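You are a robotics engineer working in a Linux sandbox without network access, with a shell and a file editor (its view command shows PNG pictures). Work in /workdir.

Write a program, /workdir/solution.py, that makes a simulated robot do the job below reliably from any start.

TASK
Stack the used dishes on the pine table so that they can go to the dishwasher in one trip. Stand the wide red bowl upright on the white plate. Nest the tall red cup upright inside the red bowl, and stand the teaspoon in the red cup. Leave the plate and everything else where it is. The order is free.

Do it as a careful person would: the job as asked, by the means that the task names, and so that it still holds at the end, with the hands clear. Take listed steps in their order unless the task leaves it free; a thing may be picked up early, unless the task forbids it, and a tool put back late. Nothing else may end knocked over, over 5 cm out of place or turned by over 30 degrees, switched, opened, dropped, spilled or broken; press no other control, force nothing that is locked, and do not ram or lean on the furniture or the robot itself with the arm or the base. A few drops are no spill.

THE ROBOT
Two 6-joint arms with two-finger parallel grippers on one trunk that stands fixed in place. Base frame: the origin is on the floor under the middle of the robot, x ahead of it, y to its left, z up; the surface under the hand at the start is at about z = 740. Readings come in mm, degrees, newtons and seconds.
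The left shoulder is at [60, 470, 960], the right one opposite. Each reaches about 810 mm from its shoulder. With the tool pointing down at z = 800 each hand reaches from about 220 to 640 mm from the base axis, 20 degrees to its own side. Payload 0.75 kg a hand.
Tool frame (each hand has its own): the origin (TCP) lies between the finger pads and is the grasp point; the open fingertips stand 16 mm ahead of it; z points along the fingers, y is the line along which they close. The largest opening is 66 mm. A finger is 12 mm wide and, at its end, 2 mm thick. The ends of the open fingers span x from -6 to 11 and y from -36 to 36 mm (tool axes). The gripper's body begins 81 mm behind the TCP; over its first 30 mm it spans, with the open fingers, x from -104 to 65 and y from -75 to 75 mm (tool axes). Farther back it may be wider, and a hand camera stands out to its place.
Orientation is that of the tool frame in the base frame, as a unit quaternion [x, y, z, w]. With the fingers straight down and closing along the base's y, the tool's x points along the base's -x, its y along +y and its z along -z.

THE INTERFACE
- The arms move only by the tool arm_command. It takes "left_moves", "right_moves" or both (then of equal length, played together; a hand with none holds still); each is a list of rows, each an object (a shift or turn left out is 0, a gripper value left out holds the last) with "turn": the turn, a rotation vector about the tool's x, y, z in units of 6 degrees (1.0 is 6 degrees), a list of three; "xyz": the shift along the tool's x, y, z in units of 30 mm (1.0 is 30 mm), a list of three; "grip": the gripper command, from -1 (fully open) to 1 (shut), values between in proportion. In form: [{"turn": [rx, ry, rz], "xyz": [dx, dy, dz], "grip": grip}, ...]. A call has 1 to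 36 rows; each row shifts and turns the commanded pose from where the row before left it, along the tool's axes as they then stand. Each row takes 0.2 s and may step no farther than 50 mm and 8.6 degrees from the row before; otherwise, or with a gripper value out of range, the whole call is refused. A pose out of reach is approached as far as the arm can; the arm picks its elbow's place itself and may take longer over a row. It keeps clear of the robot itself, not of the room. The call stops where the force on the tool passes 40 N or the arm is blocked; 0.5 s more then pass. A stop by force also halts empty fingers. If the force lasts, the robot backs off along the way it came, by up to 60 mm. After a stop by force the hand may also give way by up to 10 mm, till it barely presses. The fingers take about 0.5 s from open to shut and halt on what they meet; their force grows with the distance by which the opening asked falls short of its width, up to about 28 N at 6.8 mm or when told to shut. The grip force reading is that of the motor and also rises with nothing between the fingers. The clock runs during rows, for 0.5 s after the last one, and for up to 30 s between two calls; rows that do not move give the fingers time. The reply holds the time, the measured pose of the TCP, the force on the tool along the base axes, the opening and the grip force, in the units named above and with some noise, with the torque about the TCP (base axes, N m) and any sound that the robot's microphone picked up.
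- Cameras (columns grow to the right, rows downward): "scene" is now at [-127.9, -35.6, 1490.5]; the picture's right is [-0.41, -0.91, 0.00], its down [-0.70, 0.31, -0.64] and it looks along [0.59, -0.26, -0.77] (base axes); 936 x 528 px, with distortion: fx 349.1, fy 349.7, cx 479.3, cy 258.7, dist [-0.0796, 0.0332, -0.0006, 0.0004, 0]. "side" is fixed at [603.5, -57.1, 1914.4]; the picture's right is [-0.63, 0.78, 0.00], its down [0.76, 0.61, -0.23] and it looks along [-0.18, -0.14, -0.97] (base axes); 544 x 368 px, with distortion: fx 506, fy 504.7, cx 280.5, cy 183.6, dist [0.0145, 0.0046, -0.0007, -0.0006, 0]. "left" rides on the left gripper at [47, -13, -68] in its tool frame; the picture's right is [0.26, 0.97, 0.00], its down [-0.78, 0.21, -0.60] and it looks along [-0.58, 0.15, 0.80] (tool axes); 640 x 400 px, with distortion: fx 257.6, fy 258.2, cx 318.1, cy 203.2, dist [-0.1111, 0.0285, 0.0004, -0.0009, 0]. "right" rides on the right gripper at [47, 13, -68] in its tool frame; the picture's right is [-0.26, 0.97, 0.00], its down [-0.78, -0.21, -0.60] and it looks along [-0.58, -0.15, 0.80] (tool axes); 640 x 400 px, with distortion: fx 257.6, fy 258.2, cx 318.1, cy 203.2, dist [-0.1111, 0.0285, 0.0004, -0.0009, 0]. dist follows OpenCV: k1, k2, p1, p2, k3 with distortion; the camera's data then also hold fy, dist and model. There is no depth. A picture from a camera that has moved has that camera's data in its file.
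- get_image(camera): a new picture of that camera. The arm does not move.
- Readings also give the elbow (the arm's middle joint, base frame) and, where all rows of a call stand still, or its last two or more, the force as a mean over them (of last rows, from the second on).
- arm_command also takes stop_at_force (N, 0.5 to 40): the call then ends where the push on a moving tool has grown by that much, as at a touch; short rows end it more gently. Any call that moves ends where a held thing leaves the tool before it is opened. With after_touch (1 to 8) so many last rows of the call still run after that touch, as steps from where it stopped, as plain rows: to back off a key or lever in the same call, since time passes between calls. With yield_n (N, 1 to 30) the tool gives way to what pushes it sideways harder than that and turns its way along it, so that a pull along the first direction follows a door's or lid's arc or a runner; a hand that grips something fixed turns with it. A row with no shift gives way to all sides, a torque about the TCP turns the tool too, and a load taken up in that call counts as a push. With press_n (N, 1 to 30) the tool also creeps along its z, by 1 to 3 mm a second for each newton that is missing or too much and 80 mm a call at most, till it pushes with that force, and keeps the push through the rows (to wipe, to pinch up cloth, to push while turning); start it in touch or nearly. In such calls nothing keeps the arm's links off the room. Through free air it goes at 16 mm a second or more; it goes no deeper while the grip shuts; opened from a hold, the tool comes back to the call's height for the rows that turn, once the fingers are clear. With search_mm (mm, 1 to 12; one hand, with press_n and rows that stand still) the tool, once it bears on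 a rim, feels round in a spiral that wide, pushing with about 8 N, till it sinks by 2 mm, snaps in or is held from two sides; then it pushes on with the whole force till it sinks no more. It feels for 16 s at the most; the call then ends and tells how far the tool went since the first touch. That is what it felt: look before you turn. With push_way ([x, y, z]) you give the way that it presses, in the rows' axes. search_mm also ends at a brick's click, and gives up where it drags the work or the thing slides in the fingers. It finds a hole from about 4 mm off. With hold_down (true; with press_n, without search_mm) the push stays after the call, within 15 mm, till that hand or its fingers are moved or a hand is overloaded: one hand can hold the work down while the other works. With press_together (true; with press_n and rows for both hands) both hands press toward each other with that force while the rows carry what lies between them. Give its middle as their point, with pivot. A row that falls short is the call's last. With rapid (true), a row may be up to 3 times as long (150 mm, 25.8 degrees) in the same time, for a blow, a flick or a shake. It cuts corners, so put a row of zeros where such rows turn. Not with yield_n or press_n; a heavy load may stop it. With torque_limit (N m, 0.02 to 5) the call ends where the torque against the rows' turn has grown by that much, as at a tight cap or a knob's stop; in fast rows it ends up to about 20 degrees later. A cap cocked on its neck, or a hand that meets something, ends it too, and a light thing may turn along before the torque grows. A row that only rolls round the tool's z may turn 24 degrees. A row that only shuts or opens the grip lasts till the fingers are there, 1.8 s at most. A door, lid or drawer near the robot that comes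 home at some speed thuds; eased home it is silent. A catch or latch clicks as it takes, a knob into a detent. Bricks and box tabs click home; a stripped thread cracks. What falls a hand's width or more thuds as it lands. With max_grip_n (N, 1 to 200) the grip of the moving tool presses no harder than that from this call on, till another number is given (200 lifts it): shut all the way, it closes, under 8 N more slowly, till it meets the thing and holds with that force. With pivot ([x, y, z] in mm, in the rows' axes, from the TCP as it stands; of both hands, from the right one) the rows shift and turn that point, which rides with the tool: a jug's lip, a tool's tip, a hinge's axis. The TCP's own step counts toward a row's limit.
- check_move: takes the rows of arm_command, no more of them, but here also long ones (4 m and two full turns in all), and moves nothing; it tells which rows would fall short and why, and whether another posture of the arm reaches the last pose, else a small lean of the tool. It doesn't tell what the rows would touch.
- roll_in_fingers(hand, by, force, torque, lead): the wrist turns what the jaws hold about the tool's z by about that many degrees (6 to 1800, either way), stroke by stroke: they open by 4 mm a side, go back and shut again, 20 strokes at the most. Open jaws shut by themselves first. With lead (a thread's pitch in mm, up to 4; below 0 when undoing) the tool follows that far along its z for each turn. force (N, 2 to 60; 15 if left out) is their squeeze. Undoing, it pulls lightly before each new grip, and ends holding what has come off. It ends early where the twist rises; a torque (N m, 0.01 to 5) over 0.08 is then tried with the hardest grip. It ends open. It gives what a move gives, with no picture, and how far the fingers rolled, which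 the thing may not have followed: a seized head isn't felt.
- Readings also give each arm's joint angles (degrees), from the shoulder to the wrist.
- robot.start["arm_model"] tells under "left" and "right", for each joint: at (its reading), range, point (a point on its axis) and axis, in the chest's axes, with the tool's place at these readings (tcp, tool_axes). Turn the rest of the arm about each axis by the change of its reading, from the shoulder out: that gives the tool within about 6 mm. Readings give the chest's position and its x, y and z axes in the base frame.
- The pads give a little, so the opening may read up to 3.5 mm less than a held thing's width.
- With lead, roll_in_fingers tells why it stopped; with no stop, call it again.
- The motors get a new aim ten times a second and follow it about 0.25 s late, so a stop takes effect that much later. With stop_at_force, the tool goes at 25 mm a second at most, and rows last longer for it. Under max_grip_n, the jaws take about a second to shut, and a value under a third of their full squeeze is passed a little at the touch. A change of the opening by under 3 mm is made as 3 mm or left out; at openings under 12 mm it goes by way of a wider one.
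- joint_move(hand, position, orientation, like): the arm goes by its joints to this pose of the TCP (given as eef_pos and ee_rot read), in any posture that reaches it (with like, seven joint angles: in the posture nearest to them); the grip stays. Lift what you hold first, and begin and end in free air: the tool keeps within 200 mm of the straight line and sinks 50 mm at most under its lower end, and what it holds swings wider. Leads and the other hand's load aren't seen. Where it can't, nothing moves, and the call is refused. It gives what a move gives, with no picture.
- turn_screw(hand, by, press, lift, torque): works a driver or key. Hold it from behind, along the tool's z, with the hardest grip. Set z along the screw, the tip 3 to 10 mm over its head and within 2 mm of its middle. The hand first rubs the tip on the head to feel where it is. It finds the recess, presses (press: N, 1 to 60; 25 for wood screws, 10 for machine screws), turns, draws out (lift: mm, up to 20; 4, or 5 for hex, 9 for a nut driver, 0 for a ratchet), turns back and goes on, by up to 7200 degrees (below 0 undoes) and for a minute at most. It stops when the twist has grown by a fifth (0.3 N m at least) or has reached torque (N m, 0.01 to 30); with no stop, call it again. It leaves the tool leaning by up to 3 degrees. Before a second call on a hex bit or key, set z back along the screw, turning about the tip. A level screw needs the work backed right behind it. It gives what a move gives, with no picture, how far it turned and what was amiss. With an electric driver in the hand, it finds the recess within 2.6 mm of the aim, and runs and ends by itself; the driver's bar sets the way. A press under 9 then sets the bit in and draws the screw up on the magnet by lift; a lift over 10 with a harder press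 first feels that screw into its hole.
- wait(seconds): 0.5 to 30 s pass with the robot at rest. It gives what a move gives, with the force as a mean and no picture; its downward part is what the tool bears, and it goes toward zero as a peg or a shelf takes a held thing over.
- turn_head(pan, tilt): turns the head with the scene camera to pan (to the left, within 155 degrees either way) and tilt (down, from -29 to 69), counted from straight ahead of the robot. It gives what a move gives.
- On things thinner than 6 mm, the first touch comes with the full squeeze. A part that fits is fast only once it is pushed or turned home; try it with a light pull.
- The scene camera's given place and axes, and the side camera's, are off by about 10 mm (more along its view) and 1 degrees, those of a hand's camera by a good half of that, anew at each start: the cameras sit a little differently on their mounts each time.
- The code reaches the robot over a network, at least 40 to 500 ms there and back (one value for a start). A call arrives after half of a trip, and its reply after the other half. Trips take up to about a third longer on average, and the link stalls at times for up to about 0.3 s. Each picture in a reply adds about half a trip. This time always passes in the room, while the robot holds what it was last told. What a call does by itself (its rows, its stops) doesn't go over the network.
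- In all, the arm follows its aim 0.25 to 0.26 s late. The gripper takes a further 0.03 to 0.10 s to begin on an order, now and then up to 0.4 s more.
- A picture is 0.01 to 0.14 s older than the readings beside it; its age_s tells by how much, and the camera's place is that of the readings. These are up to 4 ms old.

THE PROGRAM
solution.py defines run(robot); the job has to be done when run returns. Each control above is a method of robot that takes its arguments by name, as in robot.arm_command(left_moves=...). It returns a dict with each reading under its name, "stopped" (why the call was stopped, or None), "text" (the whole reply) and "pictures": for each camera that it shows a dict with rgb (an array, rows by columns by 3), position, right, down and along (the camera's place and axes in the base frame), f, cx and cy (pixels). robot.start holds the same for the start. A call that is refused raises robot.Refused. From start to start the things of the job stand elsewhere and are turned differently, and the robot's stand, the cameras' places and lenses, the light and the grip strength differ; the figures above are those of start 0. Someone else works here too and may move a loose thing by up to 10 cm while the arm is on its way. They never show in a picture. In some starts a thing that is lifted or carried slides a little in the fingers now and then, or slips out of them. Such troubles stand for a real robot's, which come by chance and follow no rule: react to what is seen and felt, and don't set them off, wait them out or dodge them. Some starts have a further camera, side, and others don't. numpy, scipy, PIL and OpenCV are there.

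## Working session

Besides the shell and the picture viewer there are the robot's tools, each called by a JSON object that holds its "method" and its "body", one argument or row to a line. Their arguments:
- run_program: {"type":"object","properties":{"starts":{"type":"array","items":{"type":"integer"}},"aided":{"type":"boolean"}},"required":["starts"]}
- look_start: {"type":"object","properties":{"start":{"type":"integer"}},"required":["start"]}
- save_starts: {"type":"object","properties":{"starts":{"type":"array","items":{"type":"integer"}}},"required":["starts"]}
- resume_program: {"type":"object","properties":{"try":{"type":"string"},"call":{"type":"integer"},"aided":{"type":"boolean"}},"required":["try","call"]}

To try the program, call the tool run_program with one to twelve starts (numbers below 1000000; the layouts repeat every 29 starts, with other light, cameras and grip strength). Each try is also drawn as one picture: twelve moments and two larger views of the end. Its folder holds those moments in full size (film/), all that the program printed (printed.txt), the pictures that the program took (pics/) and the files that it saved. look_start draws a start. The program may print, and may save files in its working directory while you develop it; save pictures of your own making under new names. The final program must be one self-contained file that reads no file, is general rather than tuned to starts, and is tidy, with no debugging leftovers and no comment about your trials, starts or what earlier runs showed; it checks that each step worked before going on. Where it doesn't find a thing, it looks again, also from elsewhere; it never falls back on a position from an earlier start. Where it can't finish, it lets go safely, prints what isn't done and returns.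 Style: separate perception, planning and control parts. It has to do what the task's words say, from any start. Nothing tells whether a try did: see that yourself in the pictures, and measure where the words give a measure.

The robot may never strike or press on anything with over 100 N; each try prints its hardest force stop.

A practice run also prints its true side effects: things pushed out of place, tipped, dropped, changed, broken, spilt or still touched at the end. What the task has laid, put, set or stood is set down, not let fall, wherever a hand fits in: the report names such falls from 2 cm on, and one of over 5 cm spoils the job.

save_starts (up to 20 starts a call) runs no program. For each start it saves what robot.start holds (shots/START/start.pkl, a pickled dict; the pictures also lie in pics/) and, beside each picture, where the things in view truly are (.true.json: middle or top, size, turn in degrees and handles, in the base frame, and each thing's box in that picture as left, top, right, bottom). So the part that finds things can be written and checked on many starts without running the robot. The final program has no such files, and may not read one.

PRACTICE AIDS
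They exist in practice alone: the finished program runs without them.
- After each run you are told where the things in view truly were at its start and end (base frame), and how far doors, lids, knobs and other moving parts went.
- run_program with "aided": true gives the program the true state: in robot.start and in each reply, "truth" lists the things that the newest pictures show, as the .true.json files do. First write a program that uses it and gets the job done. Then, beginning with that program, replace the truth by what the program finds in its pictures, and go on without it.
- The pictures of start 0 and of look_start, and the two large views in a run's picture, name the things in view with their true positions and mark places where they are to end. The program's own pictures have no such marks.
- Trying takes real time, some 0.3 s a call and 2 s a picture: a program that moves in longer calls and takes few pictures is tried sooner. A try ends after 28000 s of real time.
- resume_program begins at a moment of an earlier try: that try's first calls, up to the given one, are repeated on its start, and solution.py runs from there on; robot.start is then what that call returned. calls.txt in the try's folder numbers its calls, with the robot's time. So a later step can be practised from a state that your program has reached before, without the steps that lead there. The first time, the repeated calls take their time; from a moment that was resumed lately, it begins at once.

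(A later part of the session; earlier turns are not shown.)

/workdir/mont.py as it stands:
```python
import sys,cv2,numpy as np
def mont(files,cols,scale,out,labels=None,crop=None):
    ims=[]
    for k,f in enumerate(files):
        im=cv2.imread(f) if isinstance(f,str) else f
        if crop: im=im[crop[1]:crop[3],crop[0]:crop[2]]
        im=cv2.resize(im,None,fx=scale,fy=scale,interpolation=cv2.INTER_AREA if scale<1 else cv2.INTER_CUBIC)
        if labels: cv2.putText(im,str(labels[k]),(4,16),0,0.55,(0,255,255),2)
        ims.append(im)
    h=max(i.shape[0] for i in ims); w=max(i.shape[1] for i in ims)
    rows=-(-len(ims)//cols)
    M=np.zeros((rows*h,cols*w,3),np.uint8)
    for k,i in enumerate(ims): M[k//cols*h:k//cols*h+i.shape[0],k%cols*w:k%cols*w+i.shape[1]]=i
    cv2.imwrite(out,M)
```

View /workdir/v/a.png

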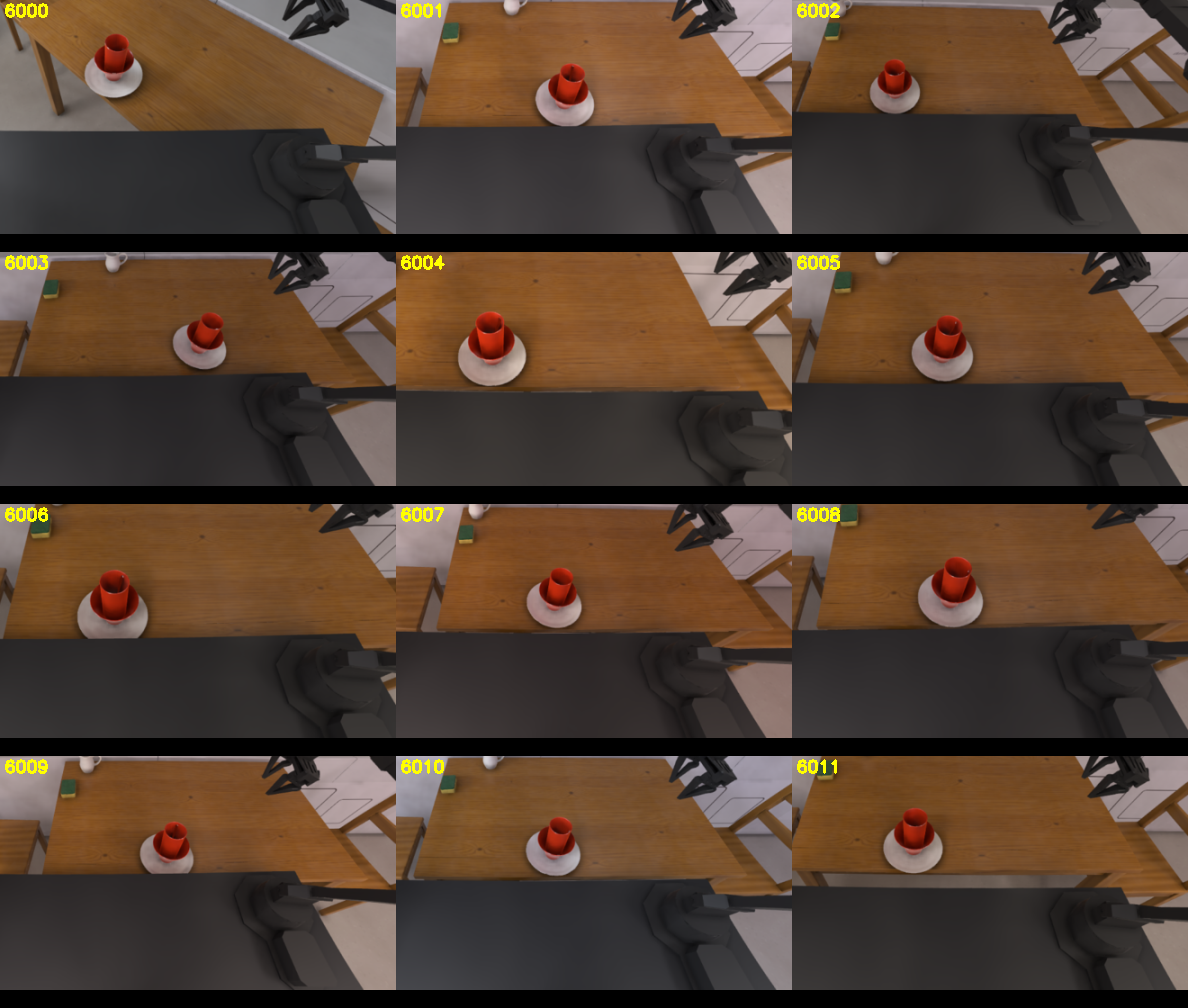

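{"method": "run_program", "body": {
  "starts": [6012,6013,6014,6015,6016,6017,6018,6019,6020,6021,6022,6023]
}}

```text
start 6012: the program ran to its end; ended at 262 s after 172 calls; force stops 0; side effects: none; picture: runs/080_start6012/film.png
truly, at the start (base frame, mm): red bowl middle [572.0, -128.0, 785.0], turned 157.0 degrees; side plate middle [323.0, -171.0, 750.0], turned -37.0 degrees; red cup middle [341.0, -381.0, 813.0], turned -107.0 degrees; teaspoon middle [310.0, 73.0, 747.0], turned -143.0 degrees
truly, at the end (base frame, mm): red bowl middle [324.0, -169.0, 791.0], turned -148.0 degrees; side plate middle [323.0, -171.0, 750.0], turned -37.0 degrees; red cup middle [323.0, -169.0, 840.0], turned -116.0 degrees; teaspoon middle [312.0, -176.0, 838.0], turned 11.0 degrees
Done: the bowl is on the plate, the cup in the bowl and the spoon in the cup.

start 6013: the program ran to its end; ended at 267 s after 190 calls; force stops 0; side effects: none; picture: runs/080_start6013/film.png
truly, at the start (base frame, mm): red bowl middle [586.0, -80.0, 785.0], turned -161.0 degrees; side plate middle [292.0, -60.0, 750.0], turned 121.0 degrees; red cup middle [476.0, -337.0, 813.0], turned -40.0 degrees; teaspoon middle [376.0, 142.0, 747.0], turned -9.0 degrees
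truly, at the end (base frame, mm): red bowl middle [295.0, -58.0, 791.0], turned -124.0 degrees; side plate middle [292.0, -60.0, 750.0], turned 121.0 degrees; red cup middle [294.0, -58.0, 840.0], turned -39.0 degrees; teaspoon middle [282.0, -62.0, 838.0], turned 17.0 degrees
Trying again: the bowl has moved
Done: the bowl is on the plate, the cup in the bowl and the spoon in the cup.

start 6014: the program ran to its end; ended at 266 s after 194 calls; force stops 0; side effects: none; picture: runs/080_start6014/film.png
truly, at the start (base frame, mm): red bowl middle [593.0, 54.0, 785.0], turned -40.0 degrees; side plate middle [287.0, 3.0, 750.0], turned -133.0 degrees; red cup middle [498.0, -161.0, 813.0], turned 52.0 degrees; teaspoon middle [377.0, 226.0, 747.0], turned -179.0 degrees
truly, at the end (base frame, mm): red bowl middle [286.0, -4.0, 791.0], turned -67.0 degrees; side plate middle [287.0, 3.0, 750.0], turned -133.0 degrees; red cup middle [287.0, -3.0, 840.0], turned 55.0 degrees; teaspoon middle [303.0, -8.0, 839.0], turned 171.0 degrees
Trying again: the bowl has moved
Done: the bowl is on the plate, the cup in the bowl and the spoon in the cup.

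start 6015: the program ran to its end; ended at 282 s after 193 calls; force stops 0; side effects: none; picture: runs/080_start6015/film.png
truly, at the start (base frame, mm): red bowl middle [650.0, -112.0, 785.0], turned 95.0 degrees; side plate middle [324.0, -283.0, 750.0], turned -180.0 degrees; red cup middle [570.0, -362.0, 813.0], turned -178.0 degrees; teaspoon middle [484.0, 59.0, 747.0], turned 106.0 degrees
truly, at the end (base frame, mm): red bowl middle [328.0, -280.0, 791.0], turned 74.0 degrees; side plate middle [324.0, -283.0, 750.0], turned -180.0 degrees; red cup middle [327.0, -280.0, 839.0], turned -178.0 degrees; teaspoon middle [332.0, -274.0, 838.0], turned -119.0 degrees
Trying again: the bowl is not in sight
Done: the bowl is on the plate, the cup in the bowl and the spoon in the cup.

start 6016: the program ran to its end; ended at 283 s after 188 calls; force stops 0; side effects: none; picture: runs/080_start6016/film.png
truly, at the start (base frame, mm): red bowl middle [663.0, -194.0, 785.0], turned -97.0 degrees; side plate middle [473.0, 6.0, 750.0], turned 85.0 degrees; red cup middle [354.0, -186.0, 813.0], turned -115.0 degrees; teaspoon middle [588.0, 218.0, 747.0], turned -54.0 degrees
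truly, at the end (base frame, mm): red bowl middle [476.0, 9.0, 791.0], turned -101.0 degrees; side plate middle [473.0, 6.0, 750.0], turned 85.0 degrees; red cup middle [476.0, 9.0, 840.0], turned -132.0 degrees; teaspoon middle [478.0, 17.0, 840.0], turned -48.0 degrees
Done: the bowl is on the plate, the cup in the bowl and the spoon in the cup.

start 6017: the program ran to its end; ended at 315 s after 184 calls; force stops 0; side effects: none; picture: runs/080_start6017/film.png
truly, at the start (base frame, mm): red bowl middle [651.0, 154.0, 785.0], turned 88.0 degrees; side plate middle [321.0, 52.0, 750.0], turned 170.0 degrees; red cup middle [577.0, -198.0, 813.0], turned 86.0 degrees; teaspoon middle [391.0, 343.0, 747.0], turned -81.0 degrees
truly, at the end (base frame, mm): red bowl middle [325.0, 50.0, 791.0], turned 52.0 degrees; side plate middle [321.0, 52.0, 750.0], turned 170.0 degrees; red cup middle [325.0, 50.0, 839.0], turned 81.0 degrees; teaspoon middle [333.0, 64.0, 839.0], turned -115.0 degrees
Done: the bowl is on the plate, the cup in the bowl and the spoon in the cup.

start 6018: the program ran to its end; ended at 210 s after 171 calls; force stops 0; side effects: none; picture: runs/080_start6018/film.png
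truly, at the start (base frame, mm): red bowl middle [620.0, -105.0, 785.0], turned 158.0 degrees; side plate middle [335.0, -316.0, 750.0], turned -176.0 degrees; red cup middle [652.0, -294.0, 813.0], turned 133.0 degrees; teaspoon middle [477.0, 43.0, 747.0], turned 148.0 degrees
truly, at the end (base frame, mm): red bowl middle [335.0, -317.0, 791.0], turned -135.0 degrees; side plate middle [335.0, -316.0, 750.0], turned -176.0 degrees; red cup middle [335.0, -316.0, 840.0], turned 131.0 degrees; teaspoon middle [330.0, -316.0, 840.0], turned -27.0 degrees
Done: the bowl is on the plate, the cup in the bowl and the spoon in the cup.

start 6019: the program ran to its end; ended at 236 s after 185 calls; force stops 0; side effects: none; picture: runs/080_start6019/film.png
truly, at the start (base frame, mm): red bowl middle [566.0, 231.0, 785.0], turned -179.0 degrees; side plate middle [390.0, 18.0, 750.0], turned -92.0 degrees; red cup middle [587.0, -166.0, 813.0], turned 78.0 degrees; teaspoon middle [424.0, 257.0, 747.0], turned -79.0 degrees
truly, at the end (base frame, mm): red bowl middle [391.0, 16.0, 791.0], turned 167.0 degrees; side plate middle [390.0, 18.0, 750.0], turned -92.0 degrees; red cup middle [391.0, 17.0, 840.0], turned 83.0 degrees; teaspoon middle [404.0, 24.0, 839.0], turned -145.0 degrees
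Done: the bowl is on the plate, the cup in the bowl and the spoon in the cup.

start 6020: the program ran to its end; ended at 264 s after 212 calls; force stops 0; side effects: none; picture: runs/080_start6020/film.png
truly, at the start (base frame, mm): red bowl middle [548.0, 65.0, 785.0], turned -91.0 degrees; side plate middle [324.0, -196.0, 750.0], turned -99.0 degrees; red cup middle [611.0, -190.0, 813.0], turned 166.0 degrees; teaspoon middle [312.0, 53.0, 747.0], turned -135.0 degrees
truly, at the end (base frame, mm): red bowl middle [330.0, -203.0, 791.0], turned -96.0 degrees; side plate middle [324.0, -196.0, 750.0], turned -99.0 degrees; red cup middle [328.0, -204.0, 839.0], turned 168.0 degrees; teaspoon middle [319.0, -215.0, 838.0], turned 14.0 degrees
Trying again: the left arm stopped: stopped in row 5 (left hand): the held thing left the tool; the commanded pose is now the measured one
Done: the bowl is on the plate, the cup in the bowl and the spoon in the cup.

start 6021: the program ran to its end; ended at 249 s after 181 calls; force stops 0; side effects: none; picture: runs/080_start6021/film.png
truly, at the start (base frame, mm): red bowl middle [580.0, -147.0, 785.0], turned 132.0 degrees; side plate middle [321.0, -305.0, 750.0], turned 94.0 degrees; red cup middle [501.0, -423.0, 813.0], turned -155.0 degrees; teaspoon middle [363.0, 46.0, 747.0], turned 42.0 degrees
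truly, at the end (base frame, mm): red bowl middle [320.0, -307.0, 791.0], turned 78.0 degrees; side plate middle [321.0, -305.0, 750.0], turned 94.0 degrees; red cup middle [320.0, -307.0, 840.0], turned -146.0 degrees; teaspoon middle [332.0, -301.0, 839.0], turned -178.0 degrees
Done: the bowl is on the plate, the cup in the bowl and the spoon in the cup.

start 6022: the program ran to its end; ended at 210 s after 180 calls; force stops 0; side effects: none; picture: runs/080_start6022/film.png
truly, at the start (base frame, mm): red bowl middle [582.0, 22.0, 785.0], turned -4.0 degrees; side plate middle [326.0, -108.0, 750.0], turned -103.0 degrees; red cup middle [509.0, -256.0, 813.0], turned 84.0 degrees; teaspoon middle [305.0, 106.0, 747.0], turned 33.0 degrees
truly, at the end (base frame, mm): red bowl middle [327.0, -108.0, 791.0], turned 46.0 degrees; side plate middle [326.0, -108.0, 750.0], turned -103.0 degrees; red cup middle [327.0, -108.0, 840.0], turned 84.0 degrees; teaspoon middle [326.0, -123.0, 839.0], turned 71.0 degrees
Trying again: the bowl has moved
Done: the bowl is on the plate, the cup in the bowl and the spoon in the cup.

start 6023: the program ran to its end; ended at 234 s after 194 calls; force stops 0; side effects: none; picture: runs/080_start6023/film.png
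truly, at the start (base frame, mm): red bowl middle [571.0, 42.0, 785.0], turned -9.0 degrees; side plate middle [370.0, 48.0, 750.0], turned 180.0 degrees; red cup middle [497.0, -130.0, 813.0], turned -37.0 degrees; teaspoon middle [294.0, 286.0, 747.0], turned 110.0 degrees
truly, at the end (base frame, mm): red bowl middle [371.0, 45.0, 791.0], turned -5.0 degrees; side plate middle [370.0, 48.0, 750.0], turned 180.0 degrees; red cup middle [370.0, 44.0, 840.0], turned -39.0 degrees; teaspoon middle [374.0, 51.0, 840.0], turned -52.0 degrees
Trying again: the bowl has moved
Done: the bowl is on the plate, the cup in the bowl and the spoon in the cup.
```

View /workdir/runs/080_start6020/film.png

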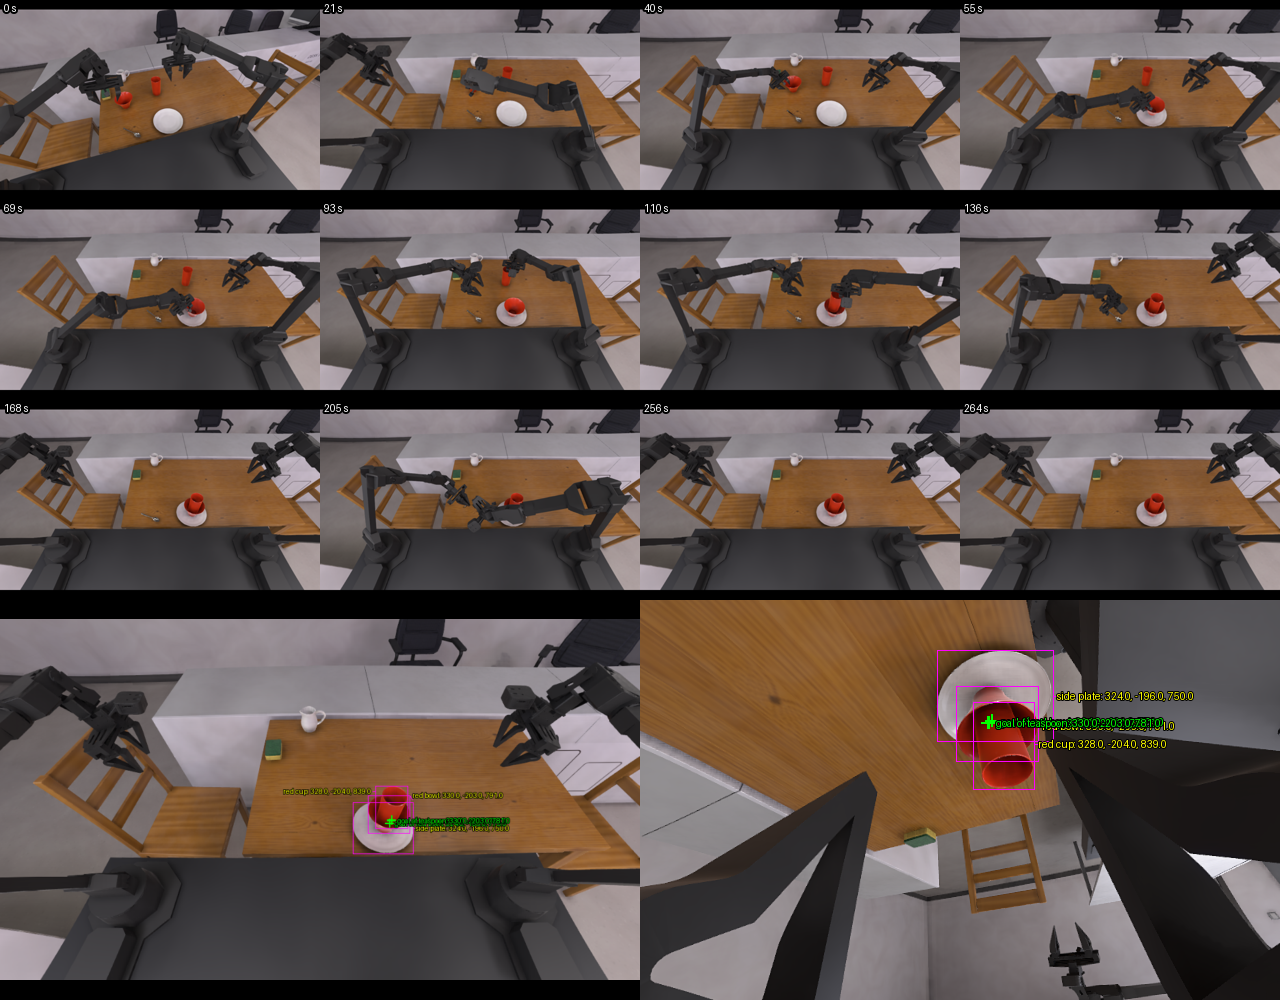

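```bash
cd /workdir && python3 - <<'E'
import glob
from mont import mont
fs=[sorted(glob.glob(d+'/film/*.png'))[-1] for d in sorted(glob.glob('runs/080_*'))]
mont(fs,3,0.9,'v/a.png',[f.split('/')[1][9:] for f in fs],crop=(100,40,560,300))
E
ls runs/080_start6020/pics | tr '\n' ' '
```

```text
000_left.json 000_left.png 000_right.json 000_right.png 000_scene.json 000_scene.png 000_side.json 000_side.png 005_scene.json 005_scene.png 006_left.json 006_left.png 008_left.json 008_left.png 011_left.json 011_left.png 013_right.json 013_right.png 016_right.json 016_right.png 018_right.json 018_right.png 021_scene.json 021_scene.png 022_left.json 022_left.png 023_right.json 023_right.png 027_scene.json 027_scene.png 028_left.json 028_left.png 035_scene.json 035_scene.png 036_left.json 036_left.png 041_scene.json 041_scene.png 042_left.json 042_left.png 043_right.json 043_right.png 046_scene.json 046_scene.png 047_left.json 047_left.png 048_right.json 048_right.png 058_scene.json 058_scene.png 059_left.json 059_left.png 060_right.json 060_right.png 062_scene.json 062_scene.png 063_left.json 063_left.png 064_right.json 064_right.png 066_scene.json 066_scene.png 067_left.json 067_left.png 068_right.json 068_right.png 081_scene.json 081_scene.png 082_left.json 082_left.png 083_right.json 083_right.png 087_scene.json 087_scene.png 088_right.json 088_right.png 095_scene.json 095_scene.png 096_right.json 096_right.png 103_scene.json 103_scene.png 104_left.json 104_left.png 105_right.json 105_right.png 107_scene.json 107_scene.png 108_left.json 108_left.png 109_right.json 109_right.png 117_scene.json 117_scene.png 118_left.json 118_left.png 119_right.json 119_right.png 121_scene.json 121_scene.png 122_left.json 122_left.png 123_right.json 123_right.png 134_scene.json 134_scene.png 135_left.json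 135_left.png 136_right.json 136_right.png 139_left.json 139_left.png 143_left.json 143_left.png 167_scene.json 167_scene.png 168_left.json 168_left.png 169_right.json 169_right.png 171_left.json 171_left.png 177_left.json 177_left.png 190_scene.json 190_scene.png 191_left.json 191_left.png 192_right.json 192_right.png 205_scene.json 205_scene.png 206_left.json 206_left.png 207_right.json 207_right.png 212_scene.json 212_scene.png 213_left.json 213_left.png 214_right.json 214_right.png 232_scene.json 232_scene.png 233_left.json 233_left.png 234_right.json 234_right.png 236_scene.json 236_scene.png 237_right.json 237_right.png 
```

View /workdir/v/a.png

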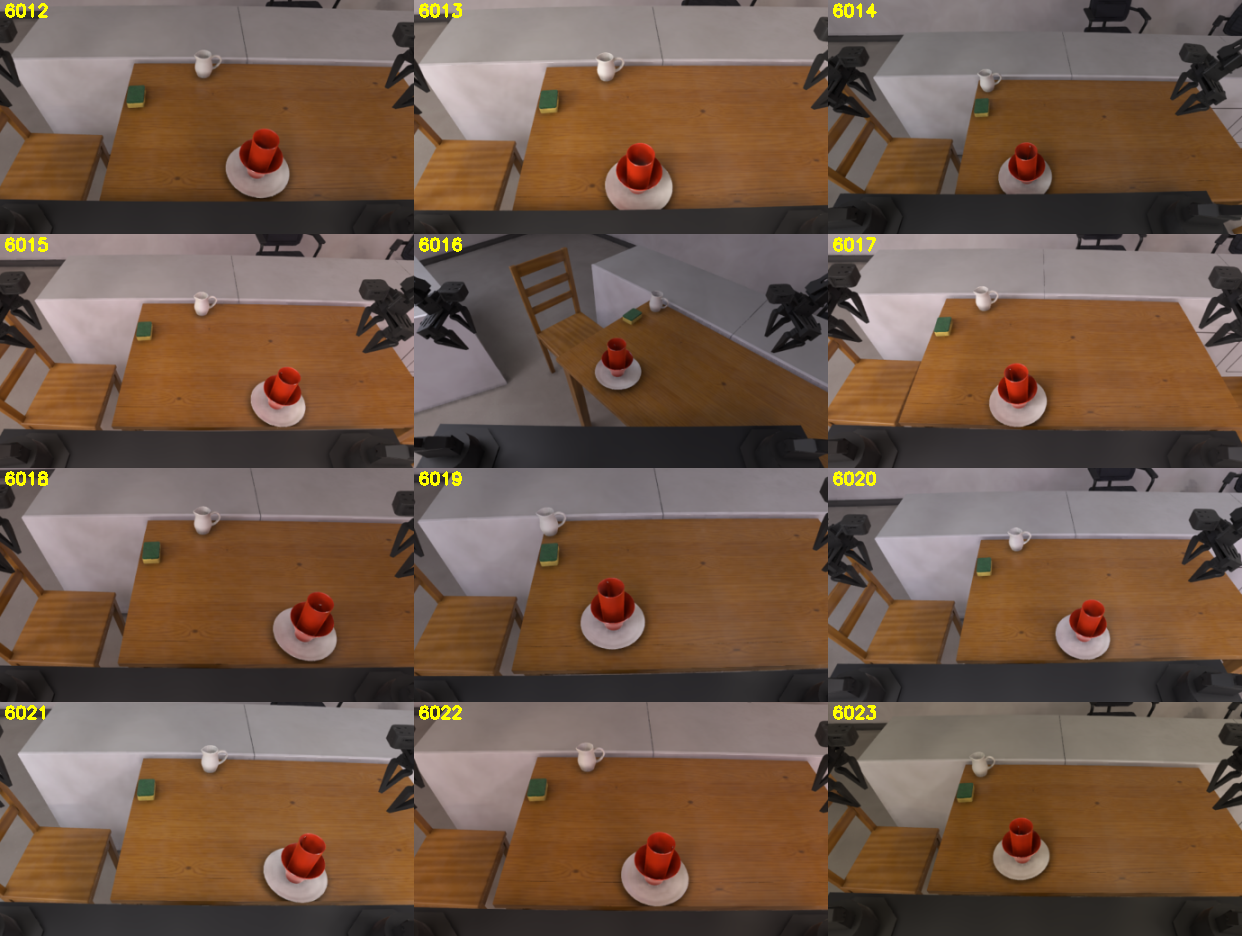

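{"method": "run_program", "body": {
  "starts": [6024,6025,6026,6027,6028,6029,6030,6031,6032,6033,6034,6035]
}}

```text
start 6024: the program ran to its end; ended at 244 s after 183 calls; force stops 0; side effects: none; picture: runs/081_start6024/film.png
truly, at the start (base frame, mm): red bowl middle [511.0, 194.0, 785.0], turned 97.0 degrees; side plate middle [308.0, -82.0, 750.0], turned 92.0 degrees; red cup middle [530.0, -212.0, 813.0], turned -180.0 degrees; teaspoon middle [372.0, 199.0, 747.0], turned 109.0 degrees
truly, at the end (base frame, mm): red bowl middle [309.0, -85.0, 791.0], turned 101.0 degrees; side plate middle [308.0, -82.0, 750.0], turned 92.0 degrees; red cup middle [308.0, -87.0, 839.0], turned -179.0 degrees; teaspoon middle [309.0, -103.0, 838.0], turned 47.0 degrees
Done: the bowl is on the plate, the cup in the bowl and the spoon in the cup.

start 6025: the program ran to its end; ended at 269 s after 214 calls; force stops 0; side effects: none; picture: runs/081_start6025/film.png
truly, at the start (base frame, mm): red bowl middle [618.0, -104.0, 785.0], turned -46.0 degrees; side plate middle [333.0, -64.0, 750.0], turned -99.0 degrees; red cup middle [611.0, -294.0, 813.0], turned -34.0 degrees; teaspoon middle [337.0, 155.0, 747.0], turned 123.0 degrees
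truly, at the end (base frame, mm): red bowl middle [335.0, -64.0, 791.0], turned -107.0 degrees; side plate middle [333.0, -64.0, 750.0], turned -99.0 degrees; red cup middle [336.0, -64.0, 840.0], turned -33.0 degrees; teaspoon middle [335.0, -79.0, 839.0], turned 39.0 degrees
Trying again: the left arm stopped: stopped in row 5 (left hand): the held thing left the tool; the commanded pose is now the measured one
Done: the bowl is on the plate, the cup in the bowl and the spoon in the cup.

start 6026: the program ran to its end; ended at 274 s after 205 calls; force stops 0; side effects: none; picture: runs/081_start6026/film.png
truly, at the start (base frame, mm): red bowl middle [682.0, 143.0, 785.0], turned 12.0 degrees; side plate middle [328.0, 15.0, 750.0], turned -80.0 degrees; red cup middle [526.0, -266.0, 813.0], turned 61.0 degrees; teaspoon middle [385.0, 245.0, 747.0], turned -103.0 degrees
truly, at the end (base frame, mm): red bowl middle [331.0, 12.0, 791.0], turned -7.0 degrees; side plate middle [328.0, 15.0, 750.0], turned -80.0 degrees; red cup middle [330.0, 11.0, 840.0], turned 64.0 degrees; teaspoon middle [315.0, 11.0, 839.0], turned 23.0 degrees
Trying again: the left arm stopped: stopped in row 22 (left hand): the held thing left the tool; the commanded pose is now the measured one
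Done: the bowl is on the plate, the cup in the bowl and the spoon in the cup.

start 6027: the program ran to its end; ended at 289 s after 240 calls; force stops 0; side effects: none; picture: runs/081_start6027/film.png
truly, at the start (base frame, mm): red bowl middle [573.0, -15.0, 785.0], turned -145.0 degrees; side plate middle [330.0, -209.0, 750.0], turned 14.0 degrees; red cup middle [531.0, -254.0, 813.0], turned -170.0 degrees; teaspoon middle [349.0, 47.0, 747.0], turned -88.0 degrees
truly, at the end (base frame, mm): red bowl middle [328.0, -210.0, 791.0], turned -113.0 degrees; side plate middle [330.0, -209.0, 750.0], turned 14.0 degrees; red cup middle [328.0, -210.0, 839.0], turned -169.0 degrees; teaspoon middle [332.0, -218.0, 838.0], turned 122.0 degrees
Trying again: the bowl has moved
Done: the bowl is on the plate, the cup in the bowl and the spoon in the cup.

start 6028: the program ran to its end; ended at 240 s after 184 calls; force stops 0; side effects: none; picture: runs/081_start6028/film.png
truly, at the start (base frame, mm): red bowl middle [539.0, 102.0, 785.0], turned -172.0 degrees; side plate middle [312.0, -131.0, 750.0], turned -91.0 degrees; red cup middle [491.0, -141.0, 813.0], turned -30.0 degrees; teaspoon middle [322.0, 79.0, 747.0], turned 89.0 degrees
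truly, at the end (base frame, mm): red bowl middle [313.0, -134.0, 791.0], turned -171.0 degrees; side plate middle [312.0, -131.0, 750.0], turned -91.0 degrees; red cup middle [313.0, -134.0, 840.0], turned -31.0 degrees; teaspoon middle [317.0, -150.0, 839.0], turned 78.0 degrees
Trying again: the bowl has moved
Done: the bowl is on the plate, the cup in the bowl and the spoon in the cup.

start 6029: the program ran to its end; ended at 361 s after 245 calls; force stops 0; side effects: none; picture: runs/081_start6029/film.png
truly, at the start (base frame, mm): red bowl middle [694.0, -168.0, 785.0], turned -7.0 degrees; side plate middle [429.0, -20.0, 750.0], turned -145.0 degrees; red cup middle [558.0, -289.0, 813.0], turned -6.0 degrees; teaspoon middle [670.0, 214.0, 747.0], turned 95.0 degrees
truly, at the end (base frame, mm): red bowl middle [431.0, -18.0, 791.0], turned 3.0 degrees; side plate middle [429.0, -20.0, 750.0], turned -145.0 degrees; red cup middle [430.0, -18.0, 839.0], turned -2.0 degrees; teaspoon middle [434.0, -3.0, 839.0], turned -89.0 degrees
Trying again: the right hand has missed the handle
Trying again: the spoon does not lie as it seemed to
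Done: the bowl is on the plate, the cup in the bowl and the spoon in the cup.

start 6030: the program ran to its end; ended at 228 s after 171 calls; force stops 0; side effects: none; picture: runs/081_start6030/film.png
truly, at the start (base frame, mm): red bowl middle [593.0, -115.0, 785.0], turned -1.0 degrees; side plate middle [309.0, -184.0, 750.0], turned -90.0 degrees; red cup middle [442.0, -392.0, 813.0], turned 66.0 degrees; teaspoon middle [353.0, 57.0, 747.0], turned 59.0 degrees
truly, at the end (base frame, mm): red bowl middle [310.0, -184.0, 791.0], turned 42.0 degrees; side plate middle [309.0, -184.0, 750.0], turned -90.0 degrees; red cup middle [311.0, -183.0, 840.0], turned 66.0 degrees; teaspoon middle [325.0, -182.0, 839.0], turned -154.0 degrees
Done: the bowl is on the plate, the cup in the bowl and the spoon in the cup.

start 6031: the program ran to its end; ended at 275 s after 191 calls; force stops 0; side effects: none; picture: runs/081_start6031/film.png
truly, at the start (base frame, mm): red bowl middle [617.0, 172.0, 785.0], turned -137.0 degrees; side plate middle [312.0, 38.0, 750.0], turned 88.0 degrees; red cup middle [541.0, -93.0, 813.0], turned -37.0 degrees; teaspoon middle [272.0, 359.0, 747.0], turned -88.0 degrees
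truly, at the end (base frame, mm): red bowl middle [312.0, 34.0, 791.0], turned -171.0 degrees; side plate middle [312.0, 38.0, 750.0], turned 88.0 degrees; red cup middle [312.0, 34.0, 839.0], turned -43.0 degrees; teaspoon middle [304.0, 32.0, 838.0], turned 39.0 degrees
Trying again: the bowl has moved
Done: the bowl is on the plate, the cup in the bowl and the spoon in the cup.

start 6032: the program ran to its end; ended at 275 s after 168 calls; force stops 0; side effects: none; picture: runs/081_start6032/film.png
truly, at the start (base frame, mm): red bowl middle [544.0, -100.0, 785.0], turned -105.0 degrees; side plate middle [333.0, -312.0, 750.0], turned -75.0 degrees; red cup middle [590.0, -322.0, 813.0], turned -136.0 degrees; teaspoon middle [269.0, -46.0, 747.0], turned -169.0 degrees
truly, at the end (base frame, mm): red bowl middle [332.0, -312.0, 791.0], turned -72.0 degrees; side plate middle [333.0, -312.0, 750.0], turned -75.0 degrees; red cup middle [331.0, -311.0, 840.0], turned -154.0 degrees; teaspoon middle [314.0, -308.0, 838.0], turned -20.0 degrees
Done: the bowl is on the plate, the cup in the bowl and the spoon in the cup.

start 6033: the program ran to its end; ended at 311 s after 250 calls; force stops 0; side effects: none; picture: runs/081_start6033/film.png
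truly, at the start (base frame, mm): red bowl middle [632.0, 217.0, 785.0], turned -43.0 degrees; side plate middle [328.0, 75.0, 750.0], turned 107.0 degrees; red cup middle [478.0, -157.0, 813.0], turned -155.0 degrees; teaspoon middle [297.0, 295.0, 747.0], turned 36.0 degrees
truly, at the end (base frame, mm): red bowl middle [330.0, 74.0, 791.0], turned -83.0 degrees; side plate middle [328.0, 75.0, 750.0], turned 107.0 degrees; red cup middle [331.0, 73.0, 840.0], turned -154.0 degrees; teaspoon middle [343.0, 66.0, 839.0], turned 155.0 degrees
Trying again: the spoon has moved
Done: the bowl is on the plate, the cup in the bowl and the spoon in the cup.

start 6034: the program ran to its end; ended at 248 s after 181 calls; force stops 0; side effects: none; picture: runs/081_start6034/film.png
truly, at the start (base frame, mm): red bowl middle [587.0, -100.0, 785.0], turned -85.0 degrees; side plate middle [320.0, -115.0, 750.0], turned 180.0 degrees; red cup middle [499.0, -239.0, 813.0], turned 36.0 degrees; teaspoon middle [277.0, 72.0, 747.0], turned 88.0 degrees
truly, at the end (base frame, mm): red bowl middle [322.0, -112.0, 791.0], turned -149.0 degrees; side plate middle [320.0, -115.0, 750.0], turned 180.0 degrees; red cup middle [321.0, -113.0, 840.0], turned 40.0 degrees; teaspoon middle [316.0, -125.0, 838.0], turned 41.0 degrees
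Done: the bowl is on the plate, the cup in the bowl and the spoon in the cup.

start 6035: the program ran to its end; ended at 328 s after 258 calls; force stops 0; side effects: none; picture: runs/081_start6035/film.png
truly, at the start (base frame, mm): red bowl middle [587.0, 52.0, 785.0], turned 122.0 degrees; side plate middle [287.0, 4.0, 750.0], turned -162.0 degrees; red cup middle [497.0, -200.0, 813.0], turned 109.0 degrees; teaspoon middle [319.0, 227.0, 747.0], turned -10.0 degrees
truly, at the end (base frame, mm): red bowl middle [287.0, -1.0, 791.0], turned 80.0 degrees; side plate middle [287.0, 4.0, 750.0], turned -162.0 degrees; red cup middle [287.0, -1.0, 840.0], turned 116.0 degrees; teaspoon middle [294.0, -1.0, 837.0], turned -148.0 degrees
Trying again: the left arm stopped: stopped in row 5 (left hand): the held thing left the tool; the commanded pose is now the measured one
Trying again: the right hand has missed the handle
Done: the bowl is on the plate, the cup in the bowl and the spoon in the cup.
```

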